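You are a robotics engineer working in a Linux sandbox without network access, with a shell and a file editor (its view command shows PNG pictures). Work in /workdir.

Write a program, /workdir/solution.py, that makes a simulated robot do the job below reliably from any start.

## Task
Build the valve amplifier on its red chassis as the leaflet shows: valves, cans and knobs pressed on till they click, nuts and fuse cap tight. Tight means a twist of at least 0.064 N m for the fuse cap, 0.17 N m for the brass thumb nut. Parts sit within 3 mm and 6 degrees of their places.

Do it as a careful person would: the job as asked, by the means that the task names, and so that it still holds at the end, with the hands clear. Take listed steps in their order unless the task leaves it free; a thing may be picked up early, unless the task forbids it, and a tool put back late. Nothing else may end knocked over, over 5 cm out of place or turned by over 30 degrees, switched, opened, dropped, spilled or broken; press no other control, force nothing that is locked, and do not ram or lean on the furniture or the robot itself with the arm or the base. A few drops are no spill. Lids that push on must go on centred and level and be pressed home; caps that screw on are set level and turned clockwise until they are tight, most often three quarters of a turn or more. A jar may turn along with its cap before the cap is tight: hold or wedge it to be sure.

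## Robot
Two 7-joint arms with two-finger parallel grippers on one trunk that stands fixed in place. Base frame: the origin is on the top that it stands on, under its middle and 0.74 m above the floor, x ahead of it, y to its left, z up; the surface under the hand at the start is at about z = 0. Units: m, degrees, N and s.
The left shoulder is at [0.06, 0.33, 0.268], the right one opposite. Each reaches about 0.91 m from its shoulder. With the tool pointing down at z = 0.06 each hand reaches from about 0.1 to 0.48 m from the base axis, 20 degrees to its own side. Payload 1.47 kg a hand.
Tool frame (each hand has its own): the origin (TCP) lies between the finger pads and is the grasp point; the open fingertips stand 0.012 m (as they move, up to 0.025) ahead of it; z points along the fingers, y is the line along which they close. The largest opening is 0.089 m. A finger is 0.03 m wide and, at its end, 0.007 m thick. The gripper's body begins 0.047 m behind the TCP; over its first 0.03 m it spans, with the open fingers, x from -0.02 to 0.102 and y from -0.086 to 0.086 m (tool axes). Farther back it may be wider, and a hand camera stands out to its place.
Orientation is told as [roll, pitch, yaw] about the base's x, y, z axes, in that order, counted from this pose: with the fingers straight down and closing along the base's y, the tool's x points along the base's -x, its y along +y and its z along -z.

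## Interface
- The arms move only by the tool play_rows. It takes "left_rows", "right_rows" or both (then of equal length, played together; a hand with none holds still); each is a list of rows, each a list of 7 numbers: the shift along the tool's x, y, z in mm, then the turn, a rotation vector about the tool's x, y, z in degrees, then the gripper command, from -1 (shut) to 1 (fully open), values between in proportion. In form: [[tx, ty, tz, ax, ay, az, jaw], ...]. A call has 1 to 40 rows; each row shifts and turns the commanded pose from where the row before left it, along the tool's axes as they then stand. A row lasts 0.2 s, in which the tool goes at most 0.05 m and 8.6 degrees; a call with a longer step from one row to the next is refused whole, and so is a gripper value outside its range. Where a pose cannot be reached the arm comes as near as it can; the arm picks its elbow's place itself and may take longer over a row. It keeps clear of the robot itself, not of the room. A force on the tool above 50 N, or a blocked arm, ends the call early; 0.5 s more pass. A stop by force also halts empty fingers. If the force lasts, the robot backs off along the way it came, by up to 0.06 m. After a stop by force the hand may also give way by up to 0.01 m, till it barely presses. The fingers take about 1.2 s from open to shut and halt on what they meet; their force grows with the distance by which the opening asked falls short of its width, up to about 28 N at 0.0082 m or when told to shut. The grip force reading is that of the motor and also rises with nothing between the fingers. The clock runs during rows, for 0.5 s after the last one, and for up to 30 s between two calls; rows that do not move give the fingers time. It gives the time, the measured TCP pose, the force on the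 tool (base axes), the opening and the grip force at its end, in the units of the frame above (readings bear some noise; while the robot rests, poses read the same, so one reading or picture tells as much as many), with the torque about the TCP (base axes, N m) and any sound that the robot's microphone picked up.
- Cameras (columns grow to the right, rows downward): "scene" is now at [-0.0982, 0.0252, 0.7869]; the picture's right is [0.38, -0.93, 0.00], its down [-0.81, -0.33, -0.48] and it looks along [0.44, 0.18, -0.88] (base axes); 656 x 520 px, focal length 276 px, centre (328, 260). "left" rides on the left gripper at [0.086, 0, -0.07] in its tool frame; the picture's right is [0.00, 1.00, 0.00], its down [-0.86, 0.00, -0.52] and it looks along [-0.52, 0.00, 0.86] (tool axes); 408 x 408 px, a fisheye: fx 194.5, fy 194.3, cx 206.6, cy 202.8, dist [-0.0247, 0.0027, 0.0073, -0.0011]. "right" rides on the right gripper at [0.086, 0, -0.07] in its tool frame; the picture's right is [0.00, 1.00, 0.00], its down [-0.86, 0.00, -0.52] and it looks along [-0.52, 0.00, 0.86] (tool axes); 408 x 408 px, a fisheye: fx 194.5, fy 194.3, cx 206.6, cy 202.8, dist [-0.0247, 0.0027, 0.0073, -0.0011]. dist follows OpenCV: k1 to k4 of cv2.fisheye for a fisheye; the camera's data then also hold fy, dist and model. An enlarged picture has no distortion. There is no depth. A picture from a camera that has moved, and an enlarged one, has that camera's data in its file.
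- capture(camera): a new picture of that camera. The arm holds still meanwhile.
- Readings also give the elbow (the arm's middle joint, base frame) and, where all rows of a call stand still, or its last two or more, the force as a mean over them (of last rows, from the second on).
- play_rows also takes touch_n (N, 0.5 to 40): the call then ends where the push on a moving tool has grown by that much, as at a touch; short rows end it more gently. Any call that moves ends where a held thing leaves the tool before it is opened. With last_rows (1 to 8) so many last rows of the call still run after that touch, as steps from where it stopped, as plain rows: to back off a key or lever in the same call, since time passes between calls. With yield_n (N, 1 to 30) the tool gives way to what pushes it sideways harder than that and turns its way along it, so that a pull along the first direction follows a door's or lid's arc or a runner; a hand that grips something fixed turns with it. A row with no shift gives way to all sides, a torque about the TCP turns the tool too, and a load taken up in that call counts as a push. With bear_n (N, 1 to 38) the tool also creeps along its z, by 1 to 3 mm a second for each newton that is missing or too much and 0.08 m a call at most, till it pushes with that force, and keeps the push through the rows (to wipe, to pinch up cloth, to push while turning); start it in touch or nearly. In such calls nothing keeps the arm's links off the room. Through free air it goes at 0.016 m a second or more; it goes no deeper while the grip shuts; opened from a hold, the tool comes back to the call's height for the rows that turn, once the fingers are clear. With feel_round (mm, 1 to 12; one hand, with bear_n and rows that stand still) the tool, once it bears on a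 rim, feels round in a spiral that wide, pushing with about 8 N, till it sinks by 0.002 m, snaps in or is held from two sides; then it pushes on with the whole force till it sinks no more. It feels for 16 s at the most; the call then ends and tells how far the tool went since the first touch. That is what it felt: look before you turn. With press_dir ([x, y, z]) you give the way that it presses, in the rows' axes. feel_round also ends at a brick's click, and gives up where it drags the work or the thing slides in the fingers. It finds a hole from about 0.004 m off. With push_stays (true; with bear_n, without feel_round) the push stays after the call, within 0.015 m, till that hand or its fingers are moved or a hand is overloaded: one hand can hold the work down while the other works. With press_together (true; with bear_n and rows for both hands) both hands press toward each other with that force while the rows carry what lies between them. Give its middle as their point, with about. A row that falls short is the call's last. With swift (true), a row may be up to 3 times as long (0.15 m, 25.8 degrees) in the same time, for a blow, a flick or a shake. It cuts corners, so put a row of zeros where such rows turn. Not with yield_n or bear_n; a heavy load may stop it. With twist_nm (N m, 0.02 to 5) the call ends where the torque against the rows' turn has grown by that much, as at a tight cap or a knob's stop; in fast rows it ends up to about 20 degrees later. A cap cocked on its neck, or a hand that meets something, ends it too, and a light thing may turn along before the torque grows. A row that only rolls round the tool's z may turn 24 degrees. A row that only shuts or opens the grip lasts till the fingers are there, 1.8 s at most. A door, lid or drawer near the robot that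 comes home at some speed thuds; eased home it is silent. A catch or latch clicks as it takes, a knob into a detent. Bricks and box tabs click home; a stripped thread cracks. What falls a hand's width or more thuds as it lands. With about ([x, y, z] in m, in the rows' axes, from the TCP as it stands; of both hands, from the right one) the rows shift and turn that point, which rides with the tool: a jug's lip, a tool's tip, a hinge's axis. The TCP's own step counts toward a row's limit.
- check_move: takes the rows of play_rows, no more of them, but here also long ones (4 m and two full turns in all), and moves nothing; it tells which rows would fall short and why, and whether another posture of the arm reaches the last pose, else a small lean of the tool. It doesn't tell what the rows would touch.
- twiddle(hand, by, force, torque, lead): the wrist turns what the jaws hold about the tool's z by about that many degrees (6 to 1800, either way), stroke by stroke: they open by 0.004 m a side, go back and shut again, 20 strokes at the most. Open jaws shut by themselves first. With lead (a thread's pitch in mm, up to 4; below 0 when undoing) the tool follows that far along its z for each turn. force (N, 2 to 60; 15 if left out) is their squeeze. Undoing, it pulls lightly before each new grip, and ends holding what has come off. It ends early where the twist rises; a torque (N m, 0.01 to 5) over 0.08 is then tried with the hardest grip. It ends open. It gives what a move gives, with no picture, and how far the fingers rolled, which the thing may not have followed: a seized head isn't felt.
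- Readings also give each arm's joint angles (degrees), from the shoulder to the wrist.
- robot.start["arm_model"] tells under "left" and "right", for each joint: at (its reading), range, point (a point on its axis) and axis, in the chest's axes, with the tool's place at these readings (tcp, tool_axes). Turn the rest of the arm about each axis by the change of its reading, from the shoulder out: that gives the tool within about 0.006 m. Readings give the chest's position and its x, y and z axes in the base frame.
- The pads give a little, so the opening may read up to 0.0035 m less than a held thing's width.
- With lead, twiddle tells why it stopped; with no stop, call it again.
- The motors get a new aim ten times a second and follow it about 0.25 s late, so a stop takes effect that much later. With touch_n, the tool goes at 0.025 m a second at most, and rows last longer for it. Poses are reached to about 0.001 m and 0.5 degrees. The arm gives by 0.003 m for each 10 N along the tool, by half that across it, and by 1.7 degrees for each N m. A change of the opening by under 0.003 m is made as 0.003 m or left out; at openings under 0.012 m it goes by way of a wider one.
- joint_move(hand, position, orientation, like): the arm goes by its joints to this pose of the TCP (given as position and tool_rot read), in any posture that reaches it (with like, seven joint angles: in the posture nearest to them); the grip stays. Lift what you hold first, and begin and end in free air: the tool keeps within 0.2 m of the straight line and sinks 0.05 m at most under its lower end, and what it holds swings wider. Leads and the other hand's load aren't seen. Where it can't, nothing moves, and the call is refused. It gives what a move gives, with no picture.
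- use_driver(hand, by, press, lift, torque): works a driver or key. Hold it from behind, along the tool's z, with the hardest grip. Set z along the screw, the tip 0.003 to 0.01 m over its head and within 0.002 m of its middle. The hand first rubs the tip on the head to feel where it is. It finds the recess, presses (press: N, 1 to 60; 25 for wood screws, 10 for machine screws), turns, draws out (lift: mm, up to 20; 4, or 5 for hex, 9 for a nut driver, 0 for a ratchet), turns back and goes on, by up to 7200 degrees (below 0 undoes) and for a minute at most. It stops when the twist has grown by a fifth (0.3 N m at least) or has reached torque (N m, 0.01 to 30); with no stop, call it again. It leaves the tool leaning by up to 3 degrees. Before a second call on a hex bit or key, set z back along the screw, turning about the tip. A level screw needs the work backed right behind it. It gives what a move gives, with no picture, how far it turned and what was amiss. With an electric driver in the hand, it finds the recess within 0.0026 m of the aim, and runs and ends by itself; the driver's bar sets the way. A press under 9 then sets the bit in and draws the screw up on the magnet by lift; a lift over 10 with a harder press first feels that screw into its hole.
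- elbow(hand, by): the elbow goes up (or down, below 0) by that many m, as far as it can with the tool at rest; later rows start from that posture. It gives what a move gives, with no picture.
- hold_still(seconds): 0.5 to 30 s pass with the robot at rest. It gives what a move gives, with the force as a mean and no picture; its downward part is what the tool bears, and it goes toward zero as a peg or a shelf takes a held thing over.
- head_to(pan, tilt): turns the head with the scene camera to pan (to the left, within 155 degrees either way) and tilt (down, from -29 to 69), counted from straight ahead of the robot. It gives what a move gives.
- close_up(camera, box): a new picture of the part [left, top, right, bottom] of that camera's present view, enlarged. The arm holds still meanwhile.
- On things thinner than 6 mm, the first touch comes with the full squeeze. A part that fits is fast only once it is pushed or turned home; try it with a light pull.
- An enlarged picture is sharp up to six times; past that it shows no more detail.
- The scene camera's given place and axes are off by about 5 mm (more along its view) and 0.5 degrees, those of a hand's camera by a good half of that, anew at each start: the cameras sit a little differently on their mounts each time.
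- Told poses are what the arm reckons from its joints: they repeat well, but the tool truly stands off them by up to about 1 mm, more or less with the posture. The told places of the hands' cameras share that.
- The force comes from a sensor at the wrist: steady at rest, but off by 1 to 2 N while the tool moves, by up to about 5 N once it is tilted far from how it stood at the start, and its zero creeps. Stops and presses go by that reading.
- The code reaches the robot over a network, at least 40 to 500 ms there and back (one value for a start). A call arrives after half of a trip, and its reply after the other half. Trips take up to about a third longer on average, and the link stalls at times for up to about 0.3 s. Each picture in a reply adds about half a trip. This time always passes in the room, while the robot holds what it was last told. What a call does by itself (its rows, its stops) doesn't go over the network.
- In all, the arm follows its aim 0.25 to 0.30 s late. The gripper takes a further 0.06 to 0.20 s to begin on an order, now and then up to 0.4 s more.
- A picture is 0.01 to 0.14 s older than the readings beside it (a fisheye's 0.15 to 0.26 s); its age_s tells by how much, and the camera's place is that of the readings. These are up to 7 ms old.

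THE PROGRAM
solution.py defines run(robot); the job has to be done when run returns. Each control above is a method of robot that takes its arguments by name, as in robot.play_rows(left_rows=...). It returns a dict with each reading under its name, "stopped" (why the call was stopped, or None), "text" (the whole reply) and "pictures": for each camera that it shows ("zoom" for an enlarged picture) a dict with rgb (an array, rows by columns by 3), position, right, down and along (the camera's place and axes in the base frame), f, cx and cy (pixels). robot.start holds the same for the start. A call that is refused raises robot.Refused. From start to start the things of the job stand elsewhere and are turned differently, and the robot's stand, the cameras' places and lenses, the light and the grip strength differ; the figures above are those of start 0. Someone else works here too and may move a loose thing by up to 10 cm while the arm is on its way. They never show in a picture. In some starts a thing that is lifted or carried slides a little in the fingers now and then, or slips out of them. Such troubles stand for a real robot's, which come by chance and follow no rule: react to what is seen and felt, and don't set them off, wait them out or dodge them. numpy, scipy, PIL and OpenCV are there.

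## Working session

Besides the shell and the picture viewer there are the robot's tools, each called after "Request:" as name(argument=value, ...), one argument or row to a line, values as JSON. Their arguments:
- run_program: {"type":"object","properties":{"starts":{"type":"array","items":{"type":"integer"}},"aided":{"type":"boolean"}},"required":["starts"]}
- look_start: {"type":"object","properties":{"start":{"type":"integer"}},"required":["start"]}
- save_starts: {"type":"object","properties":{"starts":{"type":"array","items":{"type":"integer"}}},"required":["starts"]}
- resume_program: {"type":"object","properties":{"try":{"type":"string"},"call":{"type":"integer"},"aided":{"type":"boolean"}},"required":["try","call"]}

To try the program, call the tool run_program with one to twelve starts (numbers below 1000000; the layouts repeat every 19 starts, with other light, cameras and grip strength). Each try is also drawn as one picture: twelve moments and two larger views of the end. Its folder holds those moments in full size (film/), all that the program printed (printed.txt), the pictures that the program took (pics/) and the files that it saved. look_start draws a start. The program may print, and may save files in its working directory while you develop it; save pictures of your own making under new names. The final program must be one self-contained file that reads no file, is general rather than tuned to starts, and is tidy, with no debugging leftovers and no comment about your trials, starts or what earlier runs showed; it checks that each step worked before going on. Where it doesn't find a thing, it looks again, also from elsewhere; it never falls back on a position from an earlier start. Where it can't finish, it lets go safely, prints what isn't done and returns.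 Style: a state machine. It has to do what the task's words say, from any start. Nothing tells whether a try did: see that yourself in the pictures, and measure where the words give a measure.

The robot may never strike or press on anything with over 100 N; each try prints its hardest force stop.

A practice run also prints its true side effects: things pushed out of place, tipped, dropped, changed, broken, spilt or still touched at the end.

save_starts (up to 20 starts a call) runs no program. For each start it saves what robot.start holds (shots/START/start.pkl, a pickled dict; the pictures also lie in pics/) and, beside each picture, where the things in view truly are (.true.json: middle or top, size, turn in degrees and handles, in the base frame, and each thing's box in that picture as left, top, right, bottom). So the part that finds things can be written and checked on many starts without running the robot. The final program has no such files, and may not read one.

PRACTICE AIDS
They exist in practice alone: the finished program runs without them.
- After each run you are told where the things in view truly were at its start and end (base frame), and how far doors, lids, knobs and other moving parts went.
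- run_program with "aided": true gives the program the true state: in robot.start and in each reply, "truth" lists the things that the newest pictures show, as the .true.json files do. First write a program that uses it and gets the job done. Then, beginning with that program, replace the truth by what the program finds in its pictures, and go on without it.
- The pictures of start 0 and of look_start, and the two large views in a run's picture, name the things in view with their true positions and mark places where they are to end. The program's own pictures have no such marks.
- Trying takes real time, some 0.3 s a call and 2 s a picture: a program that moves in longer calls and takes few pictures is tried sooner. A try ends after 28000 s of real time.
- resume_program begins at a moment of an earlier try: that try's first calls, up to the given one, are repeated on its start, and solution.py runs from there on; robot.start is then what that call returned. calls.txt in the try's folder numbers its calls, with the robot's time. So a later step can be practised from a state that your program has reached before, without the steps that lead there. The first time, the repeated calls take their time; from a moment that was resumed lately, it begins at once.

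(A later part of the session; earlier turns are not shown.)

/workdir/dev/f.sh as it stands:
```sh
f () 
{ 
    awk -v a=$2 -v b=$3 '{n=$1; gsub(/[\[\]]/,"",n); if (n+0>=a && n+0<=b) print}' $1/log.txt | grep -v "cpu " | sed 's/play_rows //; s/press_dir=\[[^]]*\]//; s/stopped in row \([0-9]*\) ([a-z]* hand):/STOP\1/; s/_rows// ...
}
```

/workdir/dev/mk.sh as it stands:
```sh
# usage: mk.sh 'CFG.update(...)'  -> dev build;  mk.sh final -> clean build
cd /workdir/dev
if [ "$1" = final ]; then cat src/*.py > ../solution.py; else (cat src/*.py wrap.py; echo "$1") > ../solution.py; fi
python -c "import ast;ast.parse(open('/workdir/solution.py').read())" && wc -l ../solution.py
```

```bash
cd /workdir/runs; for r in 035_start127 035_start129 035_start137; do echo $r; grep -A12 "== DRAG" $r/log.txt | grep "INSPECT [a-z]* *[a-z]* *\[" | cut -c1-170; done; . ../dev/f.sh; f 035_start127 219 232 260
```

```text
035_start127
035_start129
035_start137
219 315.9 check_move left=8  every row is in reach
220 318.8 left=8 swift=True  L [192.2,504.1,145.3] [0.2,0.0,-75.3] F[0.0,-0.4,0.5] T[0.07,-0.01,0.01] w38.0/0.1 q[-43,-51,-10,170,-9,61,59]
221 318.8 close_up camera=left 
   [221] INSPECT knob [244.4 514.8  21.4] -> [244.3 514.8  18.6] [0.0, 0.0, 1.0] s1.77 err[ 0.3 -0.2 -0.4] tilt 0/0
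   [221] == PICK middle knob
   [221] == CLEAR_WAY middle knob
   [221] SETBACK the fingers cannot get at the knob
   [221] == RECOVER middle knob
   [221] == CHOOSE middle knob
   [221] == INSPECT middle knob
222 318.8 check_move left=4  every row is in reach
223 321.2 left=4 swift=True  L [188.8,508.0,145.9] [-0.2,0.4,-35.3] F[0.4,-0.6,-0.2] T[0.09,0.05,0.0] w38.0/0.0 q[-53,-50,-1,170,-2,60,92]
224 321.2 close_up camera=left 
225 321.2 check_move left=13  every row is in reach
226 325.1 left=13 swift=True  L [254.0,507.4,145.7] [-0.2,0.1,104.4] F[0.0,-0.7,0.4] T[0.1,0.0,0.01] w38.0/0.0 q[3,-51,-46,161,-38,65,-87]
227 325.1 close_up camera=left 
   [227] INSPECT knob [196.9 491.   21.4] -> [196.1 491.1  18.5] [0.0, 0.0, 1.0] s1.47 err[ 0.1  0.1 -0.5] tilt 0/0
   [227] == PICK middle knob
   [227] == CLEAR_WAY middle knob
   [227] == DRAG middle knob
228 325.1 check_move left=12  every row is in reach
229 328.7 left=7 swift=True  L [196.0,507.4,63.2] [25.0,0.0,-179.8] F[-0.3,-0.7,0.0] T[0.09,-0.04,0.0] w0.0/22.4 q[-1,-24,-66,159,-12,55,-51]
230 330.8 left=7 touch_n=4  L [196.0,499.0,45.6] [24.9,0.0,-179.9] F[0.4,-0.6,0.1] T[0.08,0.04,-0.04] w0.0/22.3 q[2,-22,-68,161,-11,51,-52]
231 334.3 left=14 bear_n=3   L [175.9,465.1,34.8] [24.9,0.0,-179.9] F[0.3,-0.4,0.4] T[0.09,0.03,-0.04] w0.0/22.3 q[-8,-27,-64,168,-17,49,-49]
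232 335.4 left=2  L [176.8,465.8,85.7] [24.7,0.1,-179.9] F[0.2,-0.5,0.3] T[0.07,0.01,-0.03] w0.0/22.9 q[-16,-39,-53,166,-18,64,-44]
   [232] == INSPECT middle knob
```

```bash
cd /workdir/runs; for r in 035_start127 035_start129 035_start137; do echo $r; grep -A16 "== DRAG" $r/log.txt | grep "INSPECT [a-z]\+.*->\|bear_n=3\|touch_n" | sed 's/play_rows //; s/press_dir=\[[^]]*\]//; s/T\[.*//' | cut -c1-150; done; . ../dev/f.sh; f 035_start127 233 262 200 | grep -v "check_move\|close_up\|swift"
```

```text
035_start127
67 90.7 right_rows=7 touch_n=4  R [250.8,-58.3,62.4] [-0.1,-0.3,-180.0] F[0.2,0.0,1.2] 
68 94.2 right_rows=14 bear_n=3   R [212.9,-45.4,60.0] [0.0,-0.3,-179.9] F[0.4,0.4,-0.1] 
   [75] INSPECT rectifier [224.7 -49.4  23.5] -> [232.6 -52.5  23.6] [-0.51, -0.86, -0.01] s1.28 err[-0.4  1.5  0.6] tilt 91/92
118 159.0 left_rows=7 touch_n=4  L [346.1,530.4,54.1] [-0.1,0.1,-180.0] F[0.6,-0.2,0.1] 
119 162.5 left_rows=14 bear_n=3   L [376.7,505.6,49.6] [-0.1,0.1,-180.0] F[0.4,-0.2,-0.2] 
   [126] INSPECT small valve [367.6 512.3  19.4] -> [358.4 523.3  19.5] [0.9, 0.43, -0.01] s1.25 err[0.4 0.3 0.5] tilt 91/90
170 234.3 left_rows=7 touch_n=4  L [357.4,609.1,61.0] [-0.2,0.3,-179.9] F[0.2,-0.5,0.0] 
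171 238.0 left_rows=14 bear_n=3   L [350.4,649.2,52.0] [-0.2,0.3,-179.9] F[-0.2,-0.5,0.4] 
   [178] INSPECT screening can [351.9 636.8  20.9] -> [346.9 619.2  19. ] [-0.69, -0.71, 0.16] s1.83 err[-0.1 -0.8 -0. ] tilt 81/81
230 330.8 left_rows=7 touch_n=4  L [196.0,499.0,45.6] [24.9,0.0,-179.9] F[0.4,-0.6,0.1] 
231 334.3 left_rows=14 bear_n=3   L [175.9,465.1,34.8] [24.9,0.0,-179.9] F[0.3,-0.4,0.4] 
   [238] INSPECT knob [182.1 466.8  18.5] -> None
035_start129
69 104.9 right_rows=7 touch_n=4  R [220.0,-126.9,60.6] [-25.1,0.0,-119.8] F[0.0,-0.6,0.9] 
70 108.6 right_rows=14 bear_n=3   R [239.3,-160.0,60.4] [-24.9,0.0,-119.9] F[-0.7,1.5,3.3] 
   [77] INSPECT rectifier [ 224.6 -145.7   23.6] -> [ 227.6 -152.8   24.4] [0.3, -0.95, 0.03] s1.35 err[-0.4  0.2  1.4] tilt 88/92
119 187.0 left_rows=7 touch_n=4  L [407.3,452.1,53.6] [-0.2,-0.1,180.0] F[-0.4,0.0,0.6] 
120 190.7 left_rows=14 bear_n=3   L [388.6,416.5,49.3] [-0.3,0.0,180.0] F[-0.2,0.1,0.0] 
   [127] INSPECT small valve [394.2 427.1  19.3] -> [398.8 436.1  19.3] [1.0, 0.04, -0.0] s1.15 err[0.8 0.1 0.3] tilt 90/90
171 277.4 left_rows=7 touch_n=4  L [215.6,593.7,60.8] [0.2,-0.1,-60.0] F[-0.4,-0.5,0.7] 
172 281.2 left_rows=14 bear_n=3   L [184.9,567.8,61.9] [0.2,-0.1,-60.0] F[-0.4,-0.7,1.4] 
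   [179] INSPECT screening can [194.6 575.8  23. ] -> [200.4 579.9  22.9] [0.97, -0.24, 0.01] s1.71 err[ 0.4 -0.1 -0.1] tilt 89/90
226 385.3 left_rows=7 touch_n=4  L [406.0,580.9,51.9] [0.1,-0.1,180.0] F[-0.4,-0.2,0.3] 
227 388.9 left_rows=14 bear_n=3   L [368.3,567.9,52.1] [0.0,0.0,179.9] F[0.8,0.3,3.5] 
   [234] INSPECT knob [379.1 571.6  18.5] -> [374.3 570.5  18.5] [0.0, 0.0, 1.0] s1.77 err[-0.7 -0.5 -0.5] tilt 0/0
035_start137
67 93.6 right_rows=7 touch_n=4  R [241.6,-103.2,61.0] [-0.2,0.0,-29.9] F[-0.1,-0.3,0.5] 
68 97.1 right_rows=14 bear_n=3   R [204.7,-116.9,61.6] [0.2,-0.1,-29.8] F[0.8,0.7,2.6] 
   [75] INSPECT rectifier [ 215.9 -113.8   23.6] -> [ 213.8 -120.8   24.3] [0.31, 0.95, 0.03] s1.23 err[ 0.8 -0.8  1.3] tilt 89/92
117 167.4 left_rows=7 touch_n=4  L [223.0,532.9,54.0] [-0.1,0.0,-179.9] F[0.3,0.0,0.5] 
118 170.9 left_rows=14 bear_n=3   L [215.8,571.8,50.2] [-0.1,0.0,-179.9] F[0.0,-0.3,0.1] 
   [125] INSPECT small valve [218.1 559.9  19.5] -> [221.6 540.9  19.5] [0.1, 0.99, 0.01] s1.17 err[0.6 0.9 0.5] tilt 89/90
175 256.6 left_rows=7 touch_n=4  L [402.9,473.3,61.4] [0.0,0.0,179.8] F[-0.2,-0.1,0.6] 
176 260.1 left_rows=14 bear_n=3   L [371.8,498.3,59.7] [0.0,0.0,179.9] F[-0.2,0.2,-0.2] 
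   [183] INSPECT screening can [381.4 491.   22.8] -> [396.8 489.6  23.3] [-0.21, 0.98, 0.0] s1.78 err[0.8 0.6 0.3] tilt 90/90
235 353.7 left_rows=7 touch_n=4  L [278.6,394.8,51.8] [-25.2,0.0,-120.1] F[-0.5,0.4,0.1] 
236 357.3 left_rows=14 bear_n=3   L [247.8,368.7,50.3] [-25.2,0.1,-120.2] F[-0.2,0.3,-1.1] 
   [243] INSPECT knob [247.6 382.3  18.5] -> [252.1 373.9  11.5] [-0.23, -0.97, -0.01] s1.79 err[ 0.1 -0.1  0.5] tilt 91/90
   [238] INSPECT knob [182.1 466.8  18.5] -> None
   [238] == CHOOSE middle knob
   [238] == SEARCH middle knob
   [244] SURVEY [('valve guard', [374, -69, 20], 2.19), ('thumb nut', [198, -110, 16], 2.01), ('thumb nut', [201, -182, 17], 1.99), ('fuse cap', [171, -40, 11], 1.88), ('power valve', [256, -143, 26],
   [244] == CHOOSE middle knob
   [244] == SEARCH middle knob
   [256] SURVEY [('valve guard', [374, -69, 20], 2.19), ('thumb nut', [198, -110, 16], 2.01), ('thumb nut', [201, -182, 17], 1.99), ('fuse cap', [171, -40, 11], 1.88), ('knob', [259, 592, 22], 1.72), 
   [256] == CHOOSE middle knob
   [256] == INSPECT middle knob
   [262] INSPECT knob [259.2 591.9  21.7] -> [259.3 593.   18.5] [0.0, 0.0, 1.0] s1.59 err[ 0.3 -0.  -0.5] tilt 0/0
   [262] == PICK middle knob
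```

```bash
cd /workdir/dev; cp -r src src_035; bash mk.sh 'CFG.update(bad=14,tmax=2500)'; df -h /workdir | tail -1
```

```text
2414 ../solution.py
/dev/vda        252G  7.4G   74G  10% /
```

Request:
run_program(
  starts=[304,305,306,307,308,311,312,313,314,315,316,317],
  aided=true,
)

```text
start 304: the program ran to its end; ended at 1941 s after 957 calls; force stops 0; side effects: none; picture: runs/036_start304/film.png
truly, at the start (base frame, m): amplifier chassis middle [0.291, 0.206, 0.077], turned -159.0 degrees; fuse middle [0.23, 0.01, 0.025], turned -90.0 degrees; valve guard middle [0.375, -0.07, 0.02], turned -90.0 degrees; small valve middle [0.444, 0.349, 0.011], turned 147.0 degrees; screening can middle [0.346, 0.51, 0.023], turned 131.0 degrees; power valve middle [0.305, 0.01, 0.053], turned -90.0 degrees; small valve middle [0.336, 0.412, 0.019], turned -166.0 degrees; screening can middle [0.181, 0.501, 0.021], turned 79.0 degrees; power valve middle [0.305, -0.07, 0.053], turned -90.0 degrees; rectifier valve middle [0.306, -0.185, 0.024], turned -13.0 degrees; cream knob middle [0.262, 0.649, 0.01], turned -92.0 degrees; cream knob middle [0.213, 0.371, 0.011], turned 170.0 degrees; cream knob middle [0.415, 0.51, 0.019], turned 90.0 degrees; fuse cap middle [0.255, -0.06, 0.021], turned 71.0 degrees; brass thumb nut middle [0.181, -0.152, 0.009], turned -4.0 degrees; brass thumb nut middle [0.198, -0.094, 0.016], turned 178.0 degrees
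truly, at the end (base frame, m): amplifier chassis middle [0.291, 0.206, 0.077], turned -159.0 degrees; fuse middle [0.186, 0.228, 0.061], turned -170.0 degrees; valve guard middle [0.29, 0.211, 0.138], turned -159.0 degrees; small valve middle [0.365, 0.24, 0.076], turned -158.0 degrees; screening can middle [0.366, 0.24, 0.077], turned 59.0 degrees; power valve middle [0.267, 0.201, 0.088], turned -161.0 degrees; small valve middle [0.322, 0.223, 0.075], turned -21.0 degrees; screening can middle [0.323, 0.223, 0.077], turned 158.0 degrees; power valve middle [0.216, 0.182, 0.088], turned 150.0 degrees; rectifier valve middle [0.311, 0.153, 0.082], turned -51.0 degrees; cream knob middle [0.261, 0.255, 0.058], turned -94.0 degrees; cream knob middle [0.313, 0.275, 0.058], turned 42.0 degrees; cream knob middle [0.364, 0.295, 0.058], turned 14.0 degrees; fuse cap middle [0.186, 0.229, 0.066], turned -171.0 degrees; brass thumb nut middle [0.178, 0.168, 0.148], turned -156.0 degrees; brass thumb nut middle [0.4, 0.253, 0.148], turned 94.0 degrees
second small valve t=420 put_down
first nut t=840 tight0.25@2178
second nut t=1053 tight0.27@2217
fuse cap t=1670 tight0.20@1091
middle knob: the fingers met something on their way to the part
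middle knob t=1818 Xpick@846 put_down
The amplifier is built.
end t=1941 calls=957 real=4519 cpu=131

start 305: the program ran to its end; ended at 1531 s after 796 calls; force stops 0; side effects: none; picture: runs/036_start305/film.png
truly, at the start (base frame, m): amplifier chassis middle [0.285, 0.213, 0.077], turned -90.0 degrees; valve guard middle [0.376, -0.081, 0.02], turned -89.0 degrees; small valve middle [0.261, 0.489, 0.019], turned -59.0 degrees; screening can middle [0.301, 0.608, 0.021], turned -31.0 degrees; power valve middle [0.305, -0.002, 0.053], turned -89.0 degrees; small valve middle [0.202, 0.594, 0.019], turned -161.0 degrees; screening can middle [0.271, 0.399, 0.023], turned -6.0 degrees; power valve middle [0.316, -0.053, 0.024], turned -103.0 degrees; rectifier valve middle [0.249, -0.186, 0.024], turned -58.0 degrees; cream knob middle [0.319, 0.545, 0.019], turned -112.0 degrees; cream knob middle [0.381, 0.403, 0.019], turned -112.0 degrees; cream knob middle [0.399, 0.542, 0.019], turned -44.0 degrees; fuse cap middle [0.231, -0.058, 0.025], turned -89.0 degrees; brass thumb nut middle [0.206, -0.113, 0.016], turned 166.0 degrees; brass thumb nut middle [0.196, -0.172, 0.016], turned -21.0 degrees; amplifier leaflet middle [0.563, 0.175, 0.133], turned -80.0 degrees
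truly, at the end (base frame, m): amplifier chassis middle [0.285, 0.213, 0.077], turned -90.0 degrees; valve guard middle [0.28, 0.212, 0.138], turned -90.0 degrees; small valve middle [0.279, 0.295, 0.075], turned -58.0 degrees; screening can middle [0.28, 0.249, 0.077], turned 129.0 degrees; power valve middle [0.28, 0.135, 0.088], turned -139.0 degrees; small valve middle [0.28, 0.249, 0.076], turned -48.0 degrees; screening can middle [0.28, 0.295, 0.077], turned 131.0 degrees; power valve middle [0.28, 0.189, 0.088], turned 111.0 degrees; rectifier valve middle [0.341, 0.213, 0.082], turned 140.0 degrees; cream knob middle [0.228, 0.313, 0.058], turned -64.0 degrees; cream knob middle [0.228, 0.203, 0.058], turned -26.0 degrees; cream knob middle [0.228, 0.258, 0.058], turned 6.0 degrees; fuse cap middle [0.226, 0.123, 0.066], turned -103.0 degrees; brass thumb nut middle [0.279, 0.332, 0.148], turned 174.0 degrees; brass thumb nut middle [0.28, 0.094, 0.148], turned -27.0 degrees; blue patch lead middle [0.468, 0.593, 0.011]
first nut t=759 tight0.26@2186
second nut t=966 tight0.29@2180
fuse cap t=1320 tight0.17@1097
middle knob: the left hand did not get there: stopped in row 3 (left hand): the held thing left the tool; the commanded pose is now the measured one
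middle knob t=1396 Xfit@702 search
left knob t=1478 put_down
The amplifier is built.
end t=1531 calls=796 real=4115 cpu=123

start 306: the program ran to its end; ended at 1245 s after 754 calls; force stops 0; side effects: none; picture: runs/036_start306/film.png
truly, at the start (base frame, m): amplifier chassis middle [0.297, 0.196, 0.077], turned -3.0 degrees; fuse middle [0.23, 0.01, 0.025], turned -90.0 degrees; valve guard middle [0.375, -0.07, 0.02], turned -90.0 degrees; small valve middle [0.244, 0.458, 0.02], turned -94.0 degrees; screening can middle [0.31, 0.537, 0.023], turned 128.0 degrees; power valve middle [0.179, -0.063, 0.021], turned -147.0 degrees; small valve middle [0.285, 0.585, 0.02], turned 80.0 degrees; screening can middle [0.358, 0.486, 0.023], turned 160.0 degrees; power valve middle [0.284, -0.181, 0.024], turned -63.0 degrees; rectifier valve middle [0.32, -0.024, 0.024], turned -138.0 degrees; cream knob middle [0.367, 0.554, 0.019], turned 64.0 degrees; cream knob middle [0.242, 0.517, 0.019], turned -41.0 degrees; cream knob middle [0.343, 0.436, 0.019], turned 69.0 degrees; fuse cap middle [0.2, -0.162, 0.021], turned -110.0 degrees; brass thumb nut middle [0.255, -0.085, 0.016], turned -102.0 degrees; brass thumb nut middle [0.321, -0.108, 0.016], turned -124.0 degrees
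truly, at the end (base frame, m): amplifier chassis middle [0.297, 0.196, 0.077], turned -2.0 degrees; fuse middle [0.385, 0.133, 0.061], turned 0.0 degrees; valve guard middle [0.297, 0.191, 0.138], turned 177.0 degrees; small valve middle [0.215, 0.194, 0.075], turned 70.0 degrees; screening can middle [0.261, 0.192, 0.077], turned 51.0 degrees; power valve middle [0.322, 0.188, 0.089], turned -132.0 degrees; small valve middle [0.261, 0.192, 0.076], turned 67.0 degrees; screening can middle [0.215, 0.194, 0.077], turned -40.0 degrees; power valve middle [0.375, 0.187, 0.088], turned -154.0 degrees; rectifier valve middle [0.3, 0.252, 0.082], turned -120.0 degrees; cream knob middle [0.25, 0.141, 0.057], turned 80.0 degrees; cream knob middle [0.195, 0.143, 0.058], turned 144.0 degrees; cream knob middle [0.305, 0.139, 0.058], turned 101.0 degrees; fuse cap middle [0.384, 0.133, 0.066], turned -136.0 degrees; brass thumb nut middle [0.416, 0.186, 0.148], turned -89.0 degrees; brass thumb nut middle [0.178, 0.196, 0.148], turned -143.0 degrees
first nut t=684 tight0.26@2264
second nut t=868 tight0.28@2186
fuse cap t=1128 tight0.28@1087
The amplifier is built.
end t=1245 calls=754 real=3474 cpu=114

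start 307: the program ran to its end; ended at 1622 s after 867 calls; force stops 0; side effects: none; picture: runs/036_start307/film.png
truly, at the start (base frame, m): amplifier chassis middle [0.275, 0.225, 0.077], turned -90.0 degrees; fuse middle [0.23, 0.01, 0.025], turned -90.0 degrees; valve guard middle [0.375, -0.07, 0.02], turned -90.0 degrees; small valve middle [0.328, 0.406, 0.02], turned -43.0 degrees; screening can middle [0.419, 0.437, 0.023], turned -12.0 degrees; power valve middle [0.305, 0.01, 0.053], turned -90.0 degrees; small valve middle [0.352, 0.529, 0.02], turned 172.0 degrees; screening can middle [0.385, 0.357, 0.014], turned 38.0 degrees; power valve middle [0.26, -0.216, 0.021], turned -109.0 degrees; rectifier valve middle [0.314, -0.212, 0.02], turned -111.0 degrees; cream knob middle [0.27, 0.5, 0.019], turned -177.0 degrees; cream knob middle [0.272, 0.43, 0.019], turned 144.0 degrees; cream knob middle [0.249, 0.557, 0.019], turned 139.0 degrees; fuse cap middle [0.21, -0.185, 0.021], turned -84.0 degrees; brass thumb nut middle [0.273, -0.117, 0.016], turned 144.0 degrees; brass thumb nut middle [0.181, -0.118, 0.009], turned -114.0 degrees
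truly, at the end (base frame, m): amplifier chassis middle [0.275, 0.225, 0.077], turned -90.0 degrees; fuse middle [0.216, 0.135, 0.061], turned -170.0 degrees; valve guard middle [0.27, 0.224, 0.138], turned 90.0 degrees; small valve middle [0.27, 0.261, 0.076], turned 97.0 degrees; screening can middle [0.27, 0.307, 0.077], turned -71.0 degrees; power valve middle [0.27, 0.147, 0.088], turned -140.0 degrees; small valve middle [0.27, 0.306, 0.075], turned -163.0 degrees; screening can middle [0.27, 0.261, 0.077], turned -16.0 degrees; power valve middle [0.271, 0.202, 0.088], turned 167.0 degrees; rectifier valve middle [0.331, 0.225, 0.082], turned 156.0 degrees; cream knob middle [0.218, 0.215, 0.058], turned -117.0 degrees; cream knob middle [0.218, 0.27, 0.058], turned -115.0 degrees; cream knob middle [0.218, 0.325, 0.058], turned 60.0 degrees; fuse cap middle [0.216, 0.135, 0.066], turned 75.0 degrees; brass thumb nut middle [0.27, 0.106, 0.148], turned -3.0 degrees; brass thumb nut middle [0.27, 0.344, 0.148], turned -110.0 degrees
first small valve: the part did not go home
first small valve t=353 Xfit@188
second small valve t=426 put_down
first nut t=820 tight0.31@2190
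second nut t=1048 tight0.29@2264
fuse: the part did not go home
fuse: the part did not go home
fuse: the part did not go home
fuse t=1202 Xfit@565 Xfit@578 Xfit@591 put_down
fuse cap t=1486 tight0.14@1083
The amplifier is built.
end t=1622 calls=867 real=4239 cpu=126

start 308: the program ran to its end; ended at 1487 s after 896 calls; force stops 1, the hardest at 50 N; side effects: none; picture: runs/036_start308/film.png
truly, at the start (base frame, m): amplifier chassis middle [0.291, 0.204, 0.077], turned 176.0 degrees; fuse middle [0.23, 0.01, 0.025], turned -90.0 degrees; valve guard middle [0.375, -0.07, 0.02], turned -90.0 degrees; small valve middle [0.223, 0.531, 0.02], turned 174.0 degrees; screening can middle [0.387, 0.393, 0.023], turned -106.0 degrees; power valve middle [0.306, 0.043, 0.025], turned -97.0 degrees; small valve middle [0.285, 0.452, 0.02], turned 81.0 degrees; screening can middle [0.402, 0.472, 0.023], turned -169.0 degrees; power valve middle [0.305, -0.07, 0.053], turned -90.0 degrees; rectifier valve middle [0.242, -0.103, 0.024], turned 158.0 degrees; cream knob middle [0.379, 0.617, 0.011], turned 10.0 degrees; cream knob middle [0.269, 0.399, 0.019], turned 108.0 degrees; cream knob middle [0.194, 0.434, 0.019], turned 99.0 degrees; fuse cap middle [0.256, -0.196, 0.02], turned 42.0 degrees; brass thumb nut middle [0.181, -0.182, 0.009], turned 7.0 degrees; brass thumb nut middle [0.233, -0.058, 0.016], turned -55.0 degrees
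truly, at the end (base frame, m): amplifier chassis middle [0.29, 0.204, 0.077], turned 177.0 degrees; fuse middle [0.204, 0.268, 0.061], turned -56.0 degrees; valve guard middle [0.29, 0.209, 0.138], turned 177.0 degrees; small valve middle [0.326, 0.207, 0.078], turned 136.0 degrees; screening can middle [0.373, 0.204, 0.077], turned 20.0 degrees; power valve middle [0.267, 0.21, 0.088], turned -40.0 degrees; small valve middle [0.372, 0.204, 0.075], turned 109.0 degrees; screening can middle [0.327, 0.207, 0.077], turned 10.0 degrees; power valve middle [0.213, 0.214, 0.088], turned 120.0 degrees; rectifier valve middle [0.287, 0.148, 0.082], turned -83.0 degrees; cream knob middle [0.339, 0.258, 0.058], turned -114.0 degrees; cream knob middle [0.284, 0.261, 0.058], turned 109.0 degrees; cream knob middle [0.394, 0.255, 0.058], turned 114.0 degrees; fuse cap middle [0.204, 0.268, 0.066], turned 156.0 degrees; brass thumb nut middle [0.172, 0.216, 0.148], turned -135.0 degrees; brass thumb nut middle [0.409, 0.202, 0.148], turned -156.0 degrees
second can: the part did not go home
second can t=469 Xfit@288
first nut t=738 tight0.30@2285
second nut t=991 tight0.26@2210
fuse cap: the part did not go home
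fuse cap t=1370 Xfit@663 tight0.12@1091
The amplifier is built.
end t=1487 calls=896 real=4342 cpu=119

start 311: the program ran to its end; ended at 1560 s after 809 calls; force stops 0; side effects: none; picture: runs/036_start311/film.png
truly, at the start (base frame, m): amplifier chassis middle [0.306, 0.222, 0.077], turned 5.0 degrees; fuse middle [0.237, 0.011, 0.025], turned -91.0 degrees; valve guard middle [0.381, -0.07, 0.02], turned -91.0 degrees; small valve middle [0.27, 0.432, 0.019], turned 162.0 degrees; screening can middle [0.301, 0.588, 0.023], turned 137.0 degrees; power valve middle [0.255, -0.172, 0.024], turned 10.0 degrees; small valve middle [0.383, 0.343, 0.011], turned 141.0 degrees; screening can middle [0.393, 0.593, 0.023], turned 124.0 degrees; power valve middle [0.329, -0.042, 0.024], turned 38.0 degrees; rectifier valve middle [0.271, -0.106, 0.024], turned -122.0 degrees; cream knob middle [0.139, 0.45, 0.01], turned -123.0 degrees; cream knob middle [0.357, 0.463, 0.019], turned -89.0 degrees; cream knob middle [0.394, 0.526, 0.019], turned 63.0 degrees; fuse cap middle [0.219, -0.075, 0.021], turned -34.0 degrees; brass thumb nut middle [0.318, -0.199, 0.016], turned 135.0 degrees; brass thumb nut middle [0.322, 0.075, 0.011], turned 174.0 degrees
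truly, at the end (base frame, m): amplifier chassis middle [0.307, 0.222, 0.077], turned 5.0 degrees; fuse middle [0.401, 0.171, 0.061], turned 1.0 degrees; valve guard middle [0.306, 0.217, 0.138], turned 5.0 degrees; small valve middle [0.271, 0.214, 0.075], turned 59.0 degrees; screening can middle [0.225, 0.21, 0.077], turned 60.0 degrees; power valve middle [0.332, 0.218, 0.088], turned -129.0 degrees; small valve middle [0.226, 0.21, 0.076], turned -144.0 degrees; screening can middle [0.271, 0.214, 0.077], turned -26.0 degrees; power valve middle [0.386, 0.223, 0.088], turned -131.0 degrees; rectifier valve middle [0.303, 0.277, 0.082], turned -137.0 degrees; cream knob middle [0.266, 0.161, 0.058], turned 168.0 degrees; cream knob middle [0.212, 0.157, 0.058], turned -22.0 degrees; cream knob middle [0.321, 0.166, 0.057], turned 78.0 degrees; fuse cap middle [0.401, 0.17, 0.066], turned -167.0 degrees; brass thumb nut middle [0.188, 0.207, 0.148], turned 150.0 degrees; brass thumb nut middle [0.426, 0.227, 0.148], turned 49.0 degrees
first small valve t=340 put_down
second can: the part has slipped
second can t=567 Xpick@290 search
first nut t=846 tight0.30@2206
second nut t=1070 tight0.28@2178
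fuse cap: the part did not go home
fuse cap t=1413 Xfit@613 tight0.12@1080
The amplifier is built.
end t=1560 calls=809 real=4064 cpu=122

start 312: the program ran to its end; ended at 1380 s after 813 calls; force stops 1, the hardest at 50 N; side effects: none; picture: runs/036_start312/film.png
truly, at the start (base frame, m): amplifier chassis middle [0.311, 0.188, 0.077], turned 174.0 degrees; valve guard middle [0.375, -0.07, 0.02], turned -90.0 degrees; small valve middle [0.332, 0.318, 0.011], turned -94.0 degrees; screening can middle [0.322, 0.563, 0.023], turned 2.0 degrees; power valve middle [0.322, 0.044, 0.024], turned 28.0 degrees; small valve middle [0.358, 0.34, 0.011], turned 52.0 degrees; screening can middle [0.374, 0.569, 0.023], turned 162.0 degrees; power valve middle [0.307, -0.109, 0.025], turned 68.0 degrees; rectifier valve middle [0.21, -0.268, 0.015], turned -154.0 degrees; cream knob middle [0.249, 0.532, 0.019], turned 150.0 degrees; cream knob middle [0.196, 0.479, 0.019], turned 24.0 degrees; cream knob middle [0.303, 0.612, 0.014], turned -109.0 degrees; fuse cap middle [0.235, -0.098, 0.02], turned -42.0 degrees; brass thumb nut middle [0.208, -0.16, 0.016], turned -130.0 degrees; brass thumb nut middle [0.178, -0.061, 0.01], turned 30.0 degrees; amplifier leaflet middle [0.577, 0.173, 0.133], turned -88.0 degrees
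truly, at the end (base frame, m): amplifier chassis middle [0.309, 0.185, 0.077], turned 175.0 degrees; valve guard middle [0.31, 0.19, 0.138], turned -5.0 degrees; small valve middle [0.391, 0.184, 0.075], turned 147.0 degrees; screening can middle [0.345, 0.187, 0.077], turned 162.0 degrees; power valve middle [0.232, 0.197, 0.088], turned -70.0 degrees; small valve middle [0.345, 0.187, 0.075], turned 167.0 degrees; screening can middle [0.391, 0.184, 0.077], turned 122.0 degrees; power valve middle [0.285, 0.192, 0.088], turned -61.0 degrees; rectifier valve middle [0.304, 0.13, 0.082], turned -163.0 degrees; cream knob middle [0.359, 0.239, 0.057], turned 53.0 degrees; cream knob middle [0.413, 0.234, 0.058], turned 26.0 degrees; cream knob middle [0.304, 0.243, 0.058], turned -113.0 degrees; fuse cap middle [0.224, 0.252, 0.066], turned -132.0 degrees; brass thumb nut middle [0.428, 0.181, 0.148], turned 145.0 degrees; brass thumb nut middle [0.191, 0.2, 0.148], turned -84.0 degrees; blue patch lead middle [0.468, 0.593, 0.011]
first can: the part did not go home
first can t=384 Xfit@248
first nut t=632 tight0.27@2212
second nut t=889 tight0.27@2297
fuse cap: the part did not go home
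fuse cap: the part did not go home
fuse cap: the part did not go home
fuse cap t=1274 Xfit@590 Xfit@602 Xfit@614 put_down tight0.21@1061
The amplifier is built.
end t=1380 calls=813 real=3897 cpu=124

start 313: the program ran to its end; ended at 1557 s after 799 calls; force stops 0; side effects: none; picture: runs/036_start313/film.png
truly, at the start (base frame, m): amplifier chassis middle [0.275, 0.225, 0.077], turned -90.0 degrees; valve guard middle [0.375, -0.07, 0.02], turned -90.0 degrees; small valve middle [0.299, 0.568, 0.02], turned 13.0 degrees; screening can middle [0.318, 0.453, 0.023], turned 24.0 degrees; power valve middle [0.305, 0.01, 0.053], turned -90.0 degrees; small valve middle [0.212, 0.497, 0.02], turned 141.0 degrees; screening can middle [0.406, 0.601, 0.023], turned 46.0 degrees; power valve middle [0.318, -0.1, 0.024], turned 115.0 degrees; rectifier valve middle [0.28, -0.169, 0.023], turned 43.0 degrees; cream knob middle [0.2, 0.609, 0.014], turned 32.0 degrees; cream knob middle [0.341, 0.399, 0.019], turned -147.0 degrees; cream knob middle [0.255, 0.451, 0.019], turned 135.0 degrees; fuse cap middle [0.217, -0.092, 0.02], turned 4.0 degrees; brass thumb nut middle [0.261, -0.106, 0.016], turned 107.0 degrees; brass thumb nut middle [0.26, -0.058, 0.016], turned -162.0 degrees; amplifier leaflet middle [0.548, 0.167, 0.133], turned -89.0 degrees
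truly, at the end (base frame, m): amplifier chassis middle [0.275, 0.225, 0.077], turned -90.0 degrees; valve guard middle [0.269, 0.224, 0.138], turned 90.0 degrees; small valve middle [0.27, 0.307, 0.075], turned -77.0 degrees; screening can middle [0.27, 0.307, 0.077], turned -70.0 degrees; power valve middle [0.27, 0.201, 0.088], turned -70.0 degrees; small valve middle [0.27, 0.261, 0.075], turned -152.0 degrees; screening can middle [0.27, 0.261, 0.077], turned 128.0 degrees; power valve middle [0.27, 0.146, 0.088], turned 138.0 degrees; rectifier valve middle [0.332, 0.225, 0.082], turned 152.0 degrees; cream knob middle [0.218, 0.215, 0.058], turned -15.0 degrees; cream knob middle [0.218, 0.325, 0.058], turned 172.0 degrees; cream knob middle [0.218, 0.27, 0.058], turned -137.0 degrees; fuse cap middle [0.216, 0.135, 0.066], turned 63.0 degrees; brass thumb nut middle [0.27, 0.106, 0.148], turned 84.0 degrees; brass thumb nut middle [0.27, 0.344, 0.148], turned 74.0 degrees; blue patch lead middle [0.472, 0.598, 0.011]
first nut t=801 tight0.26@2183
second nut t=1044 tight0.34@2272
fuse cap t=1422 tight0.25@1099
The amplifier is built.
end t=1557 calls=799 real=3804 cpu=115

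start 314: the program ran to its end; ended at 285 s after 359 calls; force stops 0; side effects: va small0 is still touched; picture: runs/036_start314/film.png
truly, at the start (base frame, m): amplifier chassis middle [0.29, 0.231, 0.077], turned -147.0 degrees; fuse middle [0.23, 0.01, 0.025], turned -90.0 degrees; valve guard middle [0.375, -0.07, 0.02], turned -90.0 degrees; small valve middle [0.338, 0.464, 0.02], turned 93.0 degrees; screening can middle [0.337, 0.552, 0.023], turned 47.0 degrees; power valve middle [0.305, 0.01, 0.053], turned -90.0 degrees; small valve middle [0.296, 0.461, 0.019], turned 30.0 degrees; screening can middle [0.363, 0.41, 0.023], turned -174.0 degrees; power valve middle [0.284, -0.094, 0.024], turned 51.0 degrees; rectifier valve middle [0.144, -0.038, 0.015], turned -62.0 degrees; cream knob middle [0.147, 0.535, 0.01], turned 135.0 degrees; cream knob middle [0.386, 0.466, 0.019], turned 139.0 degrees; cream knob middle [0.205, 0.571, 0.019], turned -149.0 degrees; fuse cap middle [0.347, -0.248, 0.011], turned 97.0 degrees; brass thumb nut middle [0.22, -0.2, 0.016], turned -179.0 degrees; brass thumb nut middle [0.28, -0.211, 0.011], turned -112.0 degrees
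truly, at the end (base frame, m): amplifier chassis middle [0.29, 0.231, 0.077], turned -147.0 degrees; fuse middle [0.23, 0.01, 0.025], turned -90.0 degrees; valve guard middle [0.375, -0.07, 0.02], turned -90.0 degrees; small valve middle [0.339, 0.469, 0.122], turned 91.0 degrees; screening can middle [0.337, 0.552, 0.023], turned 47.0 degrees; power valve middle [0.222, 0.193, 0.088], turned 160.0 degrees; small valve middle [0.245, 0.513, 0.02], turned 48.0 degrees; screening can middle [0.363, 0.41, 0.023], turned -174.0 degrees; power valve middle [0.267, 0.22, 0.088], turned 8.0 degrees; rectifier valve middle [0.32, 0.185, 0.082], turned 20.0 degrees; cream knob middle [0.147, 0.535, 0.01], turned 135.0 degrees; cream knob middle [0.386, 0.466, 0.019], turned 139.0 degrees; cream knob middle [0.205, 0.571, 0.019], turned -149.0 degrees; fuse cap middle [0.347, -0.248, 0.011], turned 97.0 degrees; brass thumb nut middle [0.22, -0.2, 0.016], turned -179.0 degrees; brass thumb nut middle [0.28, -0.211, 0.011], turned -112.0 degrees
first small valve: the fingers did not close on the part as they should
first small valve: the left hand did not get there: out of reach
first small valve: found nowhere to look from
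first small valve: found nowhere to look from
first small valve: found nowhere to look from
first small valve: found nowhere to look from
first small valve: found nowhere to look from
first small valve: found nowhere to look from
first small valve: found nowhere to look from
first small valve: found nowhere to look from
first small valve: found nowhere to look from
first small valve: found nowhere to look from
first small valve: found nowhere to look from
first small valve: found nowhere to look from
found nowhere to put the part down
dev stop
end t=282 calls=359 real=891 cpu=66  Xpick@158 !out of reach@168 Xpick@168 Xfit@191 !out of reach@192 Xfit@205 !out of reach@206 Xfit@219 !out of reach@220 Xfit@233 !out of reach@234 Xfit@247 !out of reach@248 Xfit@261 !out of reach@262 Xfit@275 !out of reach@276 Xfit@289 !out of reach@290 Xfit@303 !out of reach@304 Xfit@317 !out of reach@318 Xfit@331 !out of reach@332 Xfit@345 !out of reach@346 Xput_down@359

start 315: the program ran to its end; ended at 1425 s after 765 calls; force stops 0; side effects: none; picture: runs/036_start315/film.png
truly, at the start (base frame, m): amplifier chassis middle [0.275, 0.225, 0.077], turned -90.0 degrees; fuse middle [0.23, 0.01, 0.025], turned -90.0 degrees; valve guard middle [0.375, -0.07, 0.02], turned -90.0 degrees; small valve middle [0.287, 0.472, 0.02], turned -138.0 degrees; screening can middle [0.227, 0.551, 0.023], turned 60.0 degrees; power valve middle [0.313, -0.023, 0.024], turned 0.0 degrees; small valve middle [0.343, 0.578, 0.02], turned -180.0 degrees; screening can middle [0.304, 0.537, 0.023], turned 85.0 degrees; power valve middle [0.305, -0.07, 0.053], turned -90.0 degrees; rectifier valve middle [0.305, -0.15, 0.047], turned -90.0 degrees; cream knob middle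 [0.381, 0.413, 0.019], turned -172.0 degrees; cream knob middle [0.342, 0.435, 0.019], turned 100.0 degrees; cream knob middle [0.393, 0.472, 0.019], turned -45.0 degrees; fuse cap middle [0.235, -0.201, 0.021], turned -94.0 degrees; brass thumb nut middle [0.293, -0.212, 0.01], turned 2.0 degrees; brass thumb nut middle [0.192, -0.155, 0.016], turned 65.0 degrees
truly, at the end (base frame, m): amplifier chassis middle [0.275, 0.225, 0.077], turned -90.0 degrees; fuse middle [0.215, 0.136, 0.061], turned -90.0 degrees; valve guard middle [0.27, 0.226, 0.138], turned -90.0 degrees; small valve middle [0.27, 0.307, 0.075], turned -119.0 degrees; screening can middle [0.27, 0.307, 0.077], turned -60.0 degrees; power valve middle [0.27, 0.201, 0.088], turned 150.0 degrees; small valve middle [0.27, 0.261, 0.075], turned -71.0 degrees; screening can middle [0.27, 0.261, 0.077], turned 130.0 degrees; power valve middle [0.27, 0.147, 0.088], turned -140.0 degrees; rectifier valve middle [0.331, 0.225, 0.082], turned -90.0 degrees; cream knob middle [0.218, 0.215, 0.058], turned -106.0 degrees; cream knob middle [0.218, 0.27, 0.058], turned -141.0 degrees; cream knob middle [0.218, 0.325, 0.058], turned -113.0 degrees; fuse cap middle [0.215, 0.135, 0.066], turned 125.0 degrees; brass thumb nut middle [0.269, 0.106, 0.148], turned -110.0 degrees; brass thumb nut middle [0.27, 0.344, 0.148], turned 81.0 degrees
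first nut t=695 tight0.27@2213
second nut t=906 tight0.33@2181
fuse cap t=1265 tight0.20@1086
middle knob: the part has slipped
middle knob t=1336 Xpick@693 search
The amplifier is built.
end t=1425 calls=765 real=3727 cpu=120

start 316: the program ran to its end; ended at 1404 s after 839 calls; force stops 0; side effects: none; picture: runs/036_start316/film.png
truly, at the start (base frame, m): amplifier chassis middle [0.275, 0.225, 0.077], turned -90.0 degrees; fuse middle [0.23, 0.01, 0.025], turned -90.0 degrees; valve guard middle [0.375, -0.07, 0.02], turned -90.0 degrees; small valve middle [0.346, 0.47, 0.02], turned -36.0 degrees; screening can middle [0.361, 0.392, 0.023], turned -177.0 degrees; power valve middle [0.31, 0.048, 0.024], turned -128.0 degrees; small valve middle [0.246, 0.422, 0.02], turned 46.0 degrees; screening can middle [0.278, 0.596, 0.023], turned 35.0 degrees; power valve middle [0.282, -0.103, 0.025], turned -107.0 degrees; rectifier valve middle [0.1, -0.044, 0.015], turned -10.0 degrees; cream knob middle [0.393, 0.583, 0.019], turned -1.0 degrees; cream knob middle [0.196, 0.587, 0.019], turned -77.0 degrees; cream knob middle [0.294, 0.541, 0.019], turned 147.0 degrees; fuse cap middle [0.23, -0.045, 0.025], turned -90.0 degrees; brass thumb nut middle [0.254, -0.2, 0.016], turned 58.0 degrees; brass thumb nut middle [0.223, -0.129, 0.016], turned 3.0 degrees
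truly, at the end (base frame, m): amplifier chassis middle [0.275, 0.225, 0.077], turned -90.0 degrees; fuse middle [0.216, 0.135, 0.061], turned -19.0 degrees; valve guard middle [0.271, 0.224, 0.138], turned 90.0 degrees; small valve middle [0.27, 0.261, 0.075], turned -57.0 degrees; screening can middle [0.27, 0.261, 0.077], turned 130.0 degrees; power valve middle [0.27, 0.146, 0.088], turned 127.0 degrees; small valve middle [0.27, 0.306, 0.076], turned 27.0 degrees; screening can middle [0.27, 0.307, 0.077], turned -70.0 degrees; power valve middle [0.27, 0.2, 0.088], turned 126.0 degrees; rectifier valve middle [0.331, 0.225, 0.082], turned 156.0 degrees; cream knob middle [0.218, 0.325, 0.058], turned -32.0 degrees; cream knob middle [0.218, 0.215, 0.058], turned -34.0 degrees; cream knob middle [0.218, 0.27, 0.058], turned -162.0 degrees; fuse cap middle [0.216, 0.135, 0.066], turned -167.0 degrees; brass thumb nut middle [0.27, 0.344, 0.148], turned 83.0 degrees; brass thumb nut middle [0.27, 0.106, 0.148], turned -101.0 degrees
first nut t=675 tight0.30@2175
second nut t=884 tight0.26@2238
fuse cap: the fingers did not close on the part as they should
fuse cap t=1233 Xpick@550 search tight0.22@1086
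left knob t=1356 put_down
The amplifier is built.
end t=1404 calls=839 real=3635 cpu=120

start 317: the program ran to its end; ended at 1799 s after 930 calls; force stops 0; side effects: va knob0 is still touched; picture: runs/036_start317/film.png
truly, at the start (base frame, m): amplifier chassis middle [0.303, 0.228, 0.077], turned 16.0 degrees; fuse middle [0.23, 0.01, 0.025], turned -90.0 degrees; valve guard middle [0.375, -0.07, 0.02], turned -90.0 degrees; small valve middle [0.223, 0.313, 0.011], turned -80.0 degrees; screening can middle [0.357, 0.609, 0.021], turned -31.0 degrees; power valve middle [0.305, 0.01, 0.053], turned -90.0 degrees; small valve middle [0.345, 0.529, 0.02], turned -65.0 degrees; screening can middle [0.414, 0.43, 0.022], turned 66.0 degrees; power valve middle [0.257, -0.143, 0.024], turned 52.0 degrees; rectifier valve middle [0.251, -0.06, 0.024], turned -119.0 degrees; cream knob middle [0.259, 0.593, 0.019], turned 26.0 degrees; cream knob middle [0.196, 0.491, 0.019], turned -40.0 degrees; cream knob middle [0.244, 0.515, 0.019], turned -173.0 degrees; fuse cap middle [0.172, -0.041, 0.011], turned 170.0 degrees; brass thumb nut middle [0.199, -0.111, 0.016], turned -32.0 degrees; brass thumb nut middle [0.202, -0.183, 0.016], turned -162.0 degrees
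truly, at the end (base frame, m): amplifier chassis middle [0.303, 0.229, 0.077], turned 16.0 degrees; fuse middle [0.406, 0.196, 0.061], turned 26.0 degrees; valve guard middle [0.304, 0.224, 0.138], turned -164.0 degrees; small valve middle [0.27, 0.214, 0.075], turned 170.0 degrees; screening can middle [0.27, 0.214, 0.077], turned -20.0 degrees; power valve middle [0.38, 0.245, 0.088], turned -40.0 degrees; small valve middle [0.227, 0.201, 0.075], turned 94.0 degrees; screening can middle [0.226, 0.202, 0.077], turned -21.0 degrees; power valve middle [0.328, 0.23, 0.088], turned -111.0 degrees; rectifier valve middle [0.289, 0.282, 0.082], turned -120.0 degrees; cream knob middle [0.328, 0.177, 0.223], turned 120.0 degrees; cream knob middle [0.276, 0.161, 0.058], turned -118.0 degrees; cream knob middle [0.223, 0.147, 0.058], turned 30.0 degrees; fuse cap middle [0.406, 0.196, 0.066], turned -133.0 degrees; brass thumb nut middle [0.19, 0.192, 0.148], turned 85.0 degrees; brass thumb nut middle [0.419, 0.256, 0.148], turned -167.0 degrees
first small valve: the fingers met something on their way to the part
first small valve: the fingers cannot get at the small valve
first small valve t=346 Xpick@158 Xclear_way@168
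second small valve: the fingers met something on their way to the part
second small valve: the fingers cannot get at the small valve
second small valve: the part has slipped
second small valve: the fingers met something on their way to the part
second small valve t=694 !out of reach@216 Xpick@216 Xclear_way@233 Xpick@248 put_down search search search search search search clear_way drag Xpick@355 put_down
first nut t=1082 tight0.30@2207
second nut t=1289 tight0.27@2186
fuse cap: the part did not go home
fuse cap t=1657 Xfit@734 tight0.16@1090
right knob: the part did not go home
right knob: found nowhere to put the part down
right knob: found nowhere to put the part down
right knob: found nowhere to put the part down
right knob: found nowhere to put the part down
right knob: found nowhere to put the part down
right knob: found nowhere to put the part down
found nowhere to put the part down
dev stop
end t=1794 calls=930 real=4373 cpu=182  Xfit@920 Xput_down@922 Xput_down@924 Xput_down@926 Xput_down@927 Xput_down@928 Xput_down@929 Xput_down@930
```

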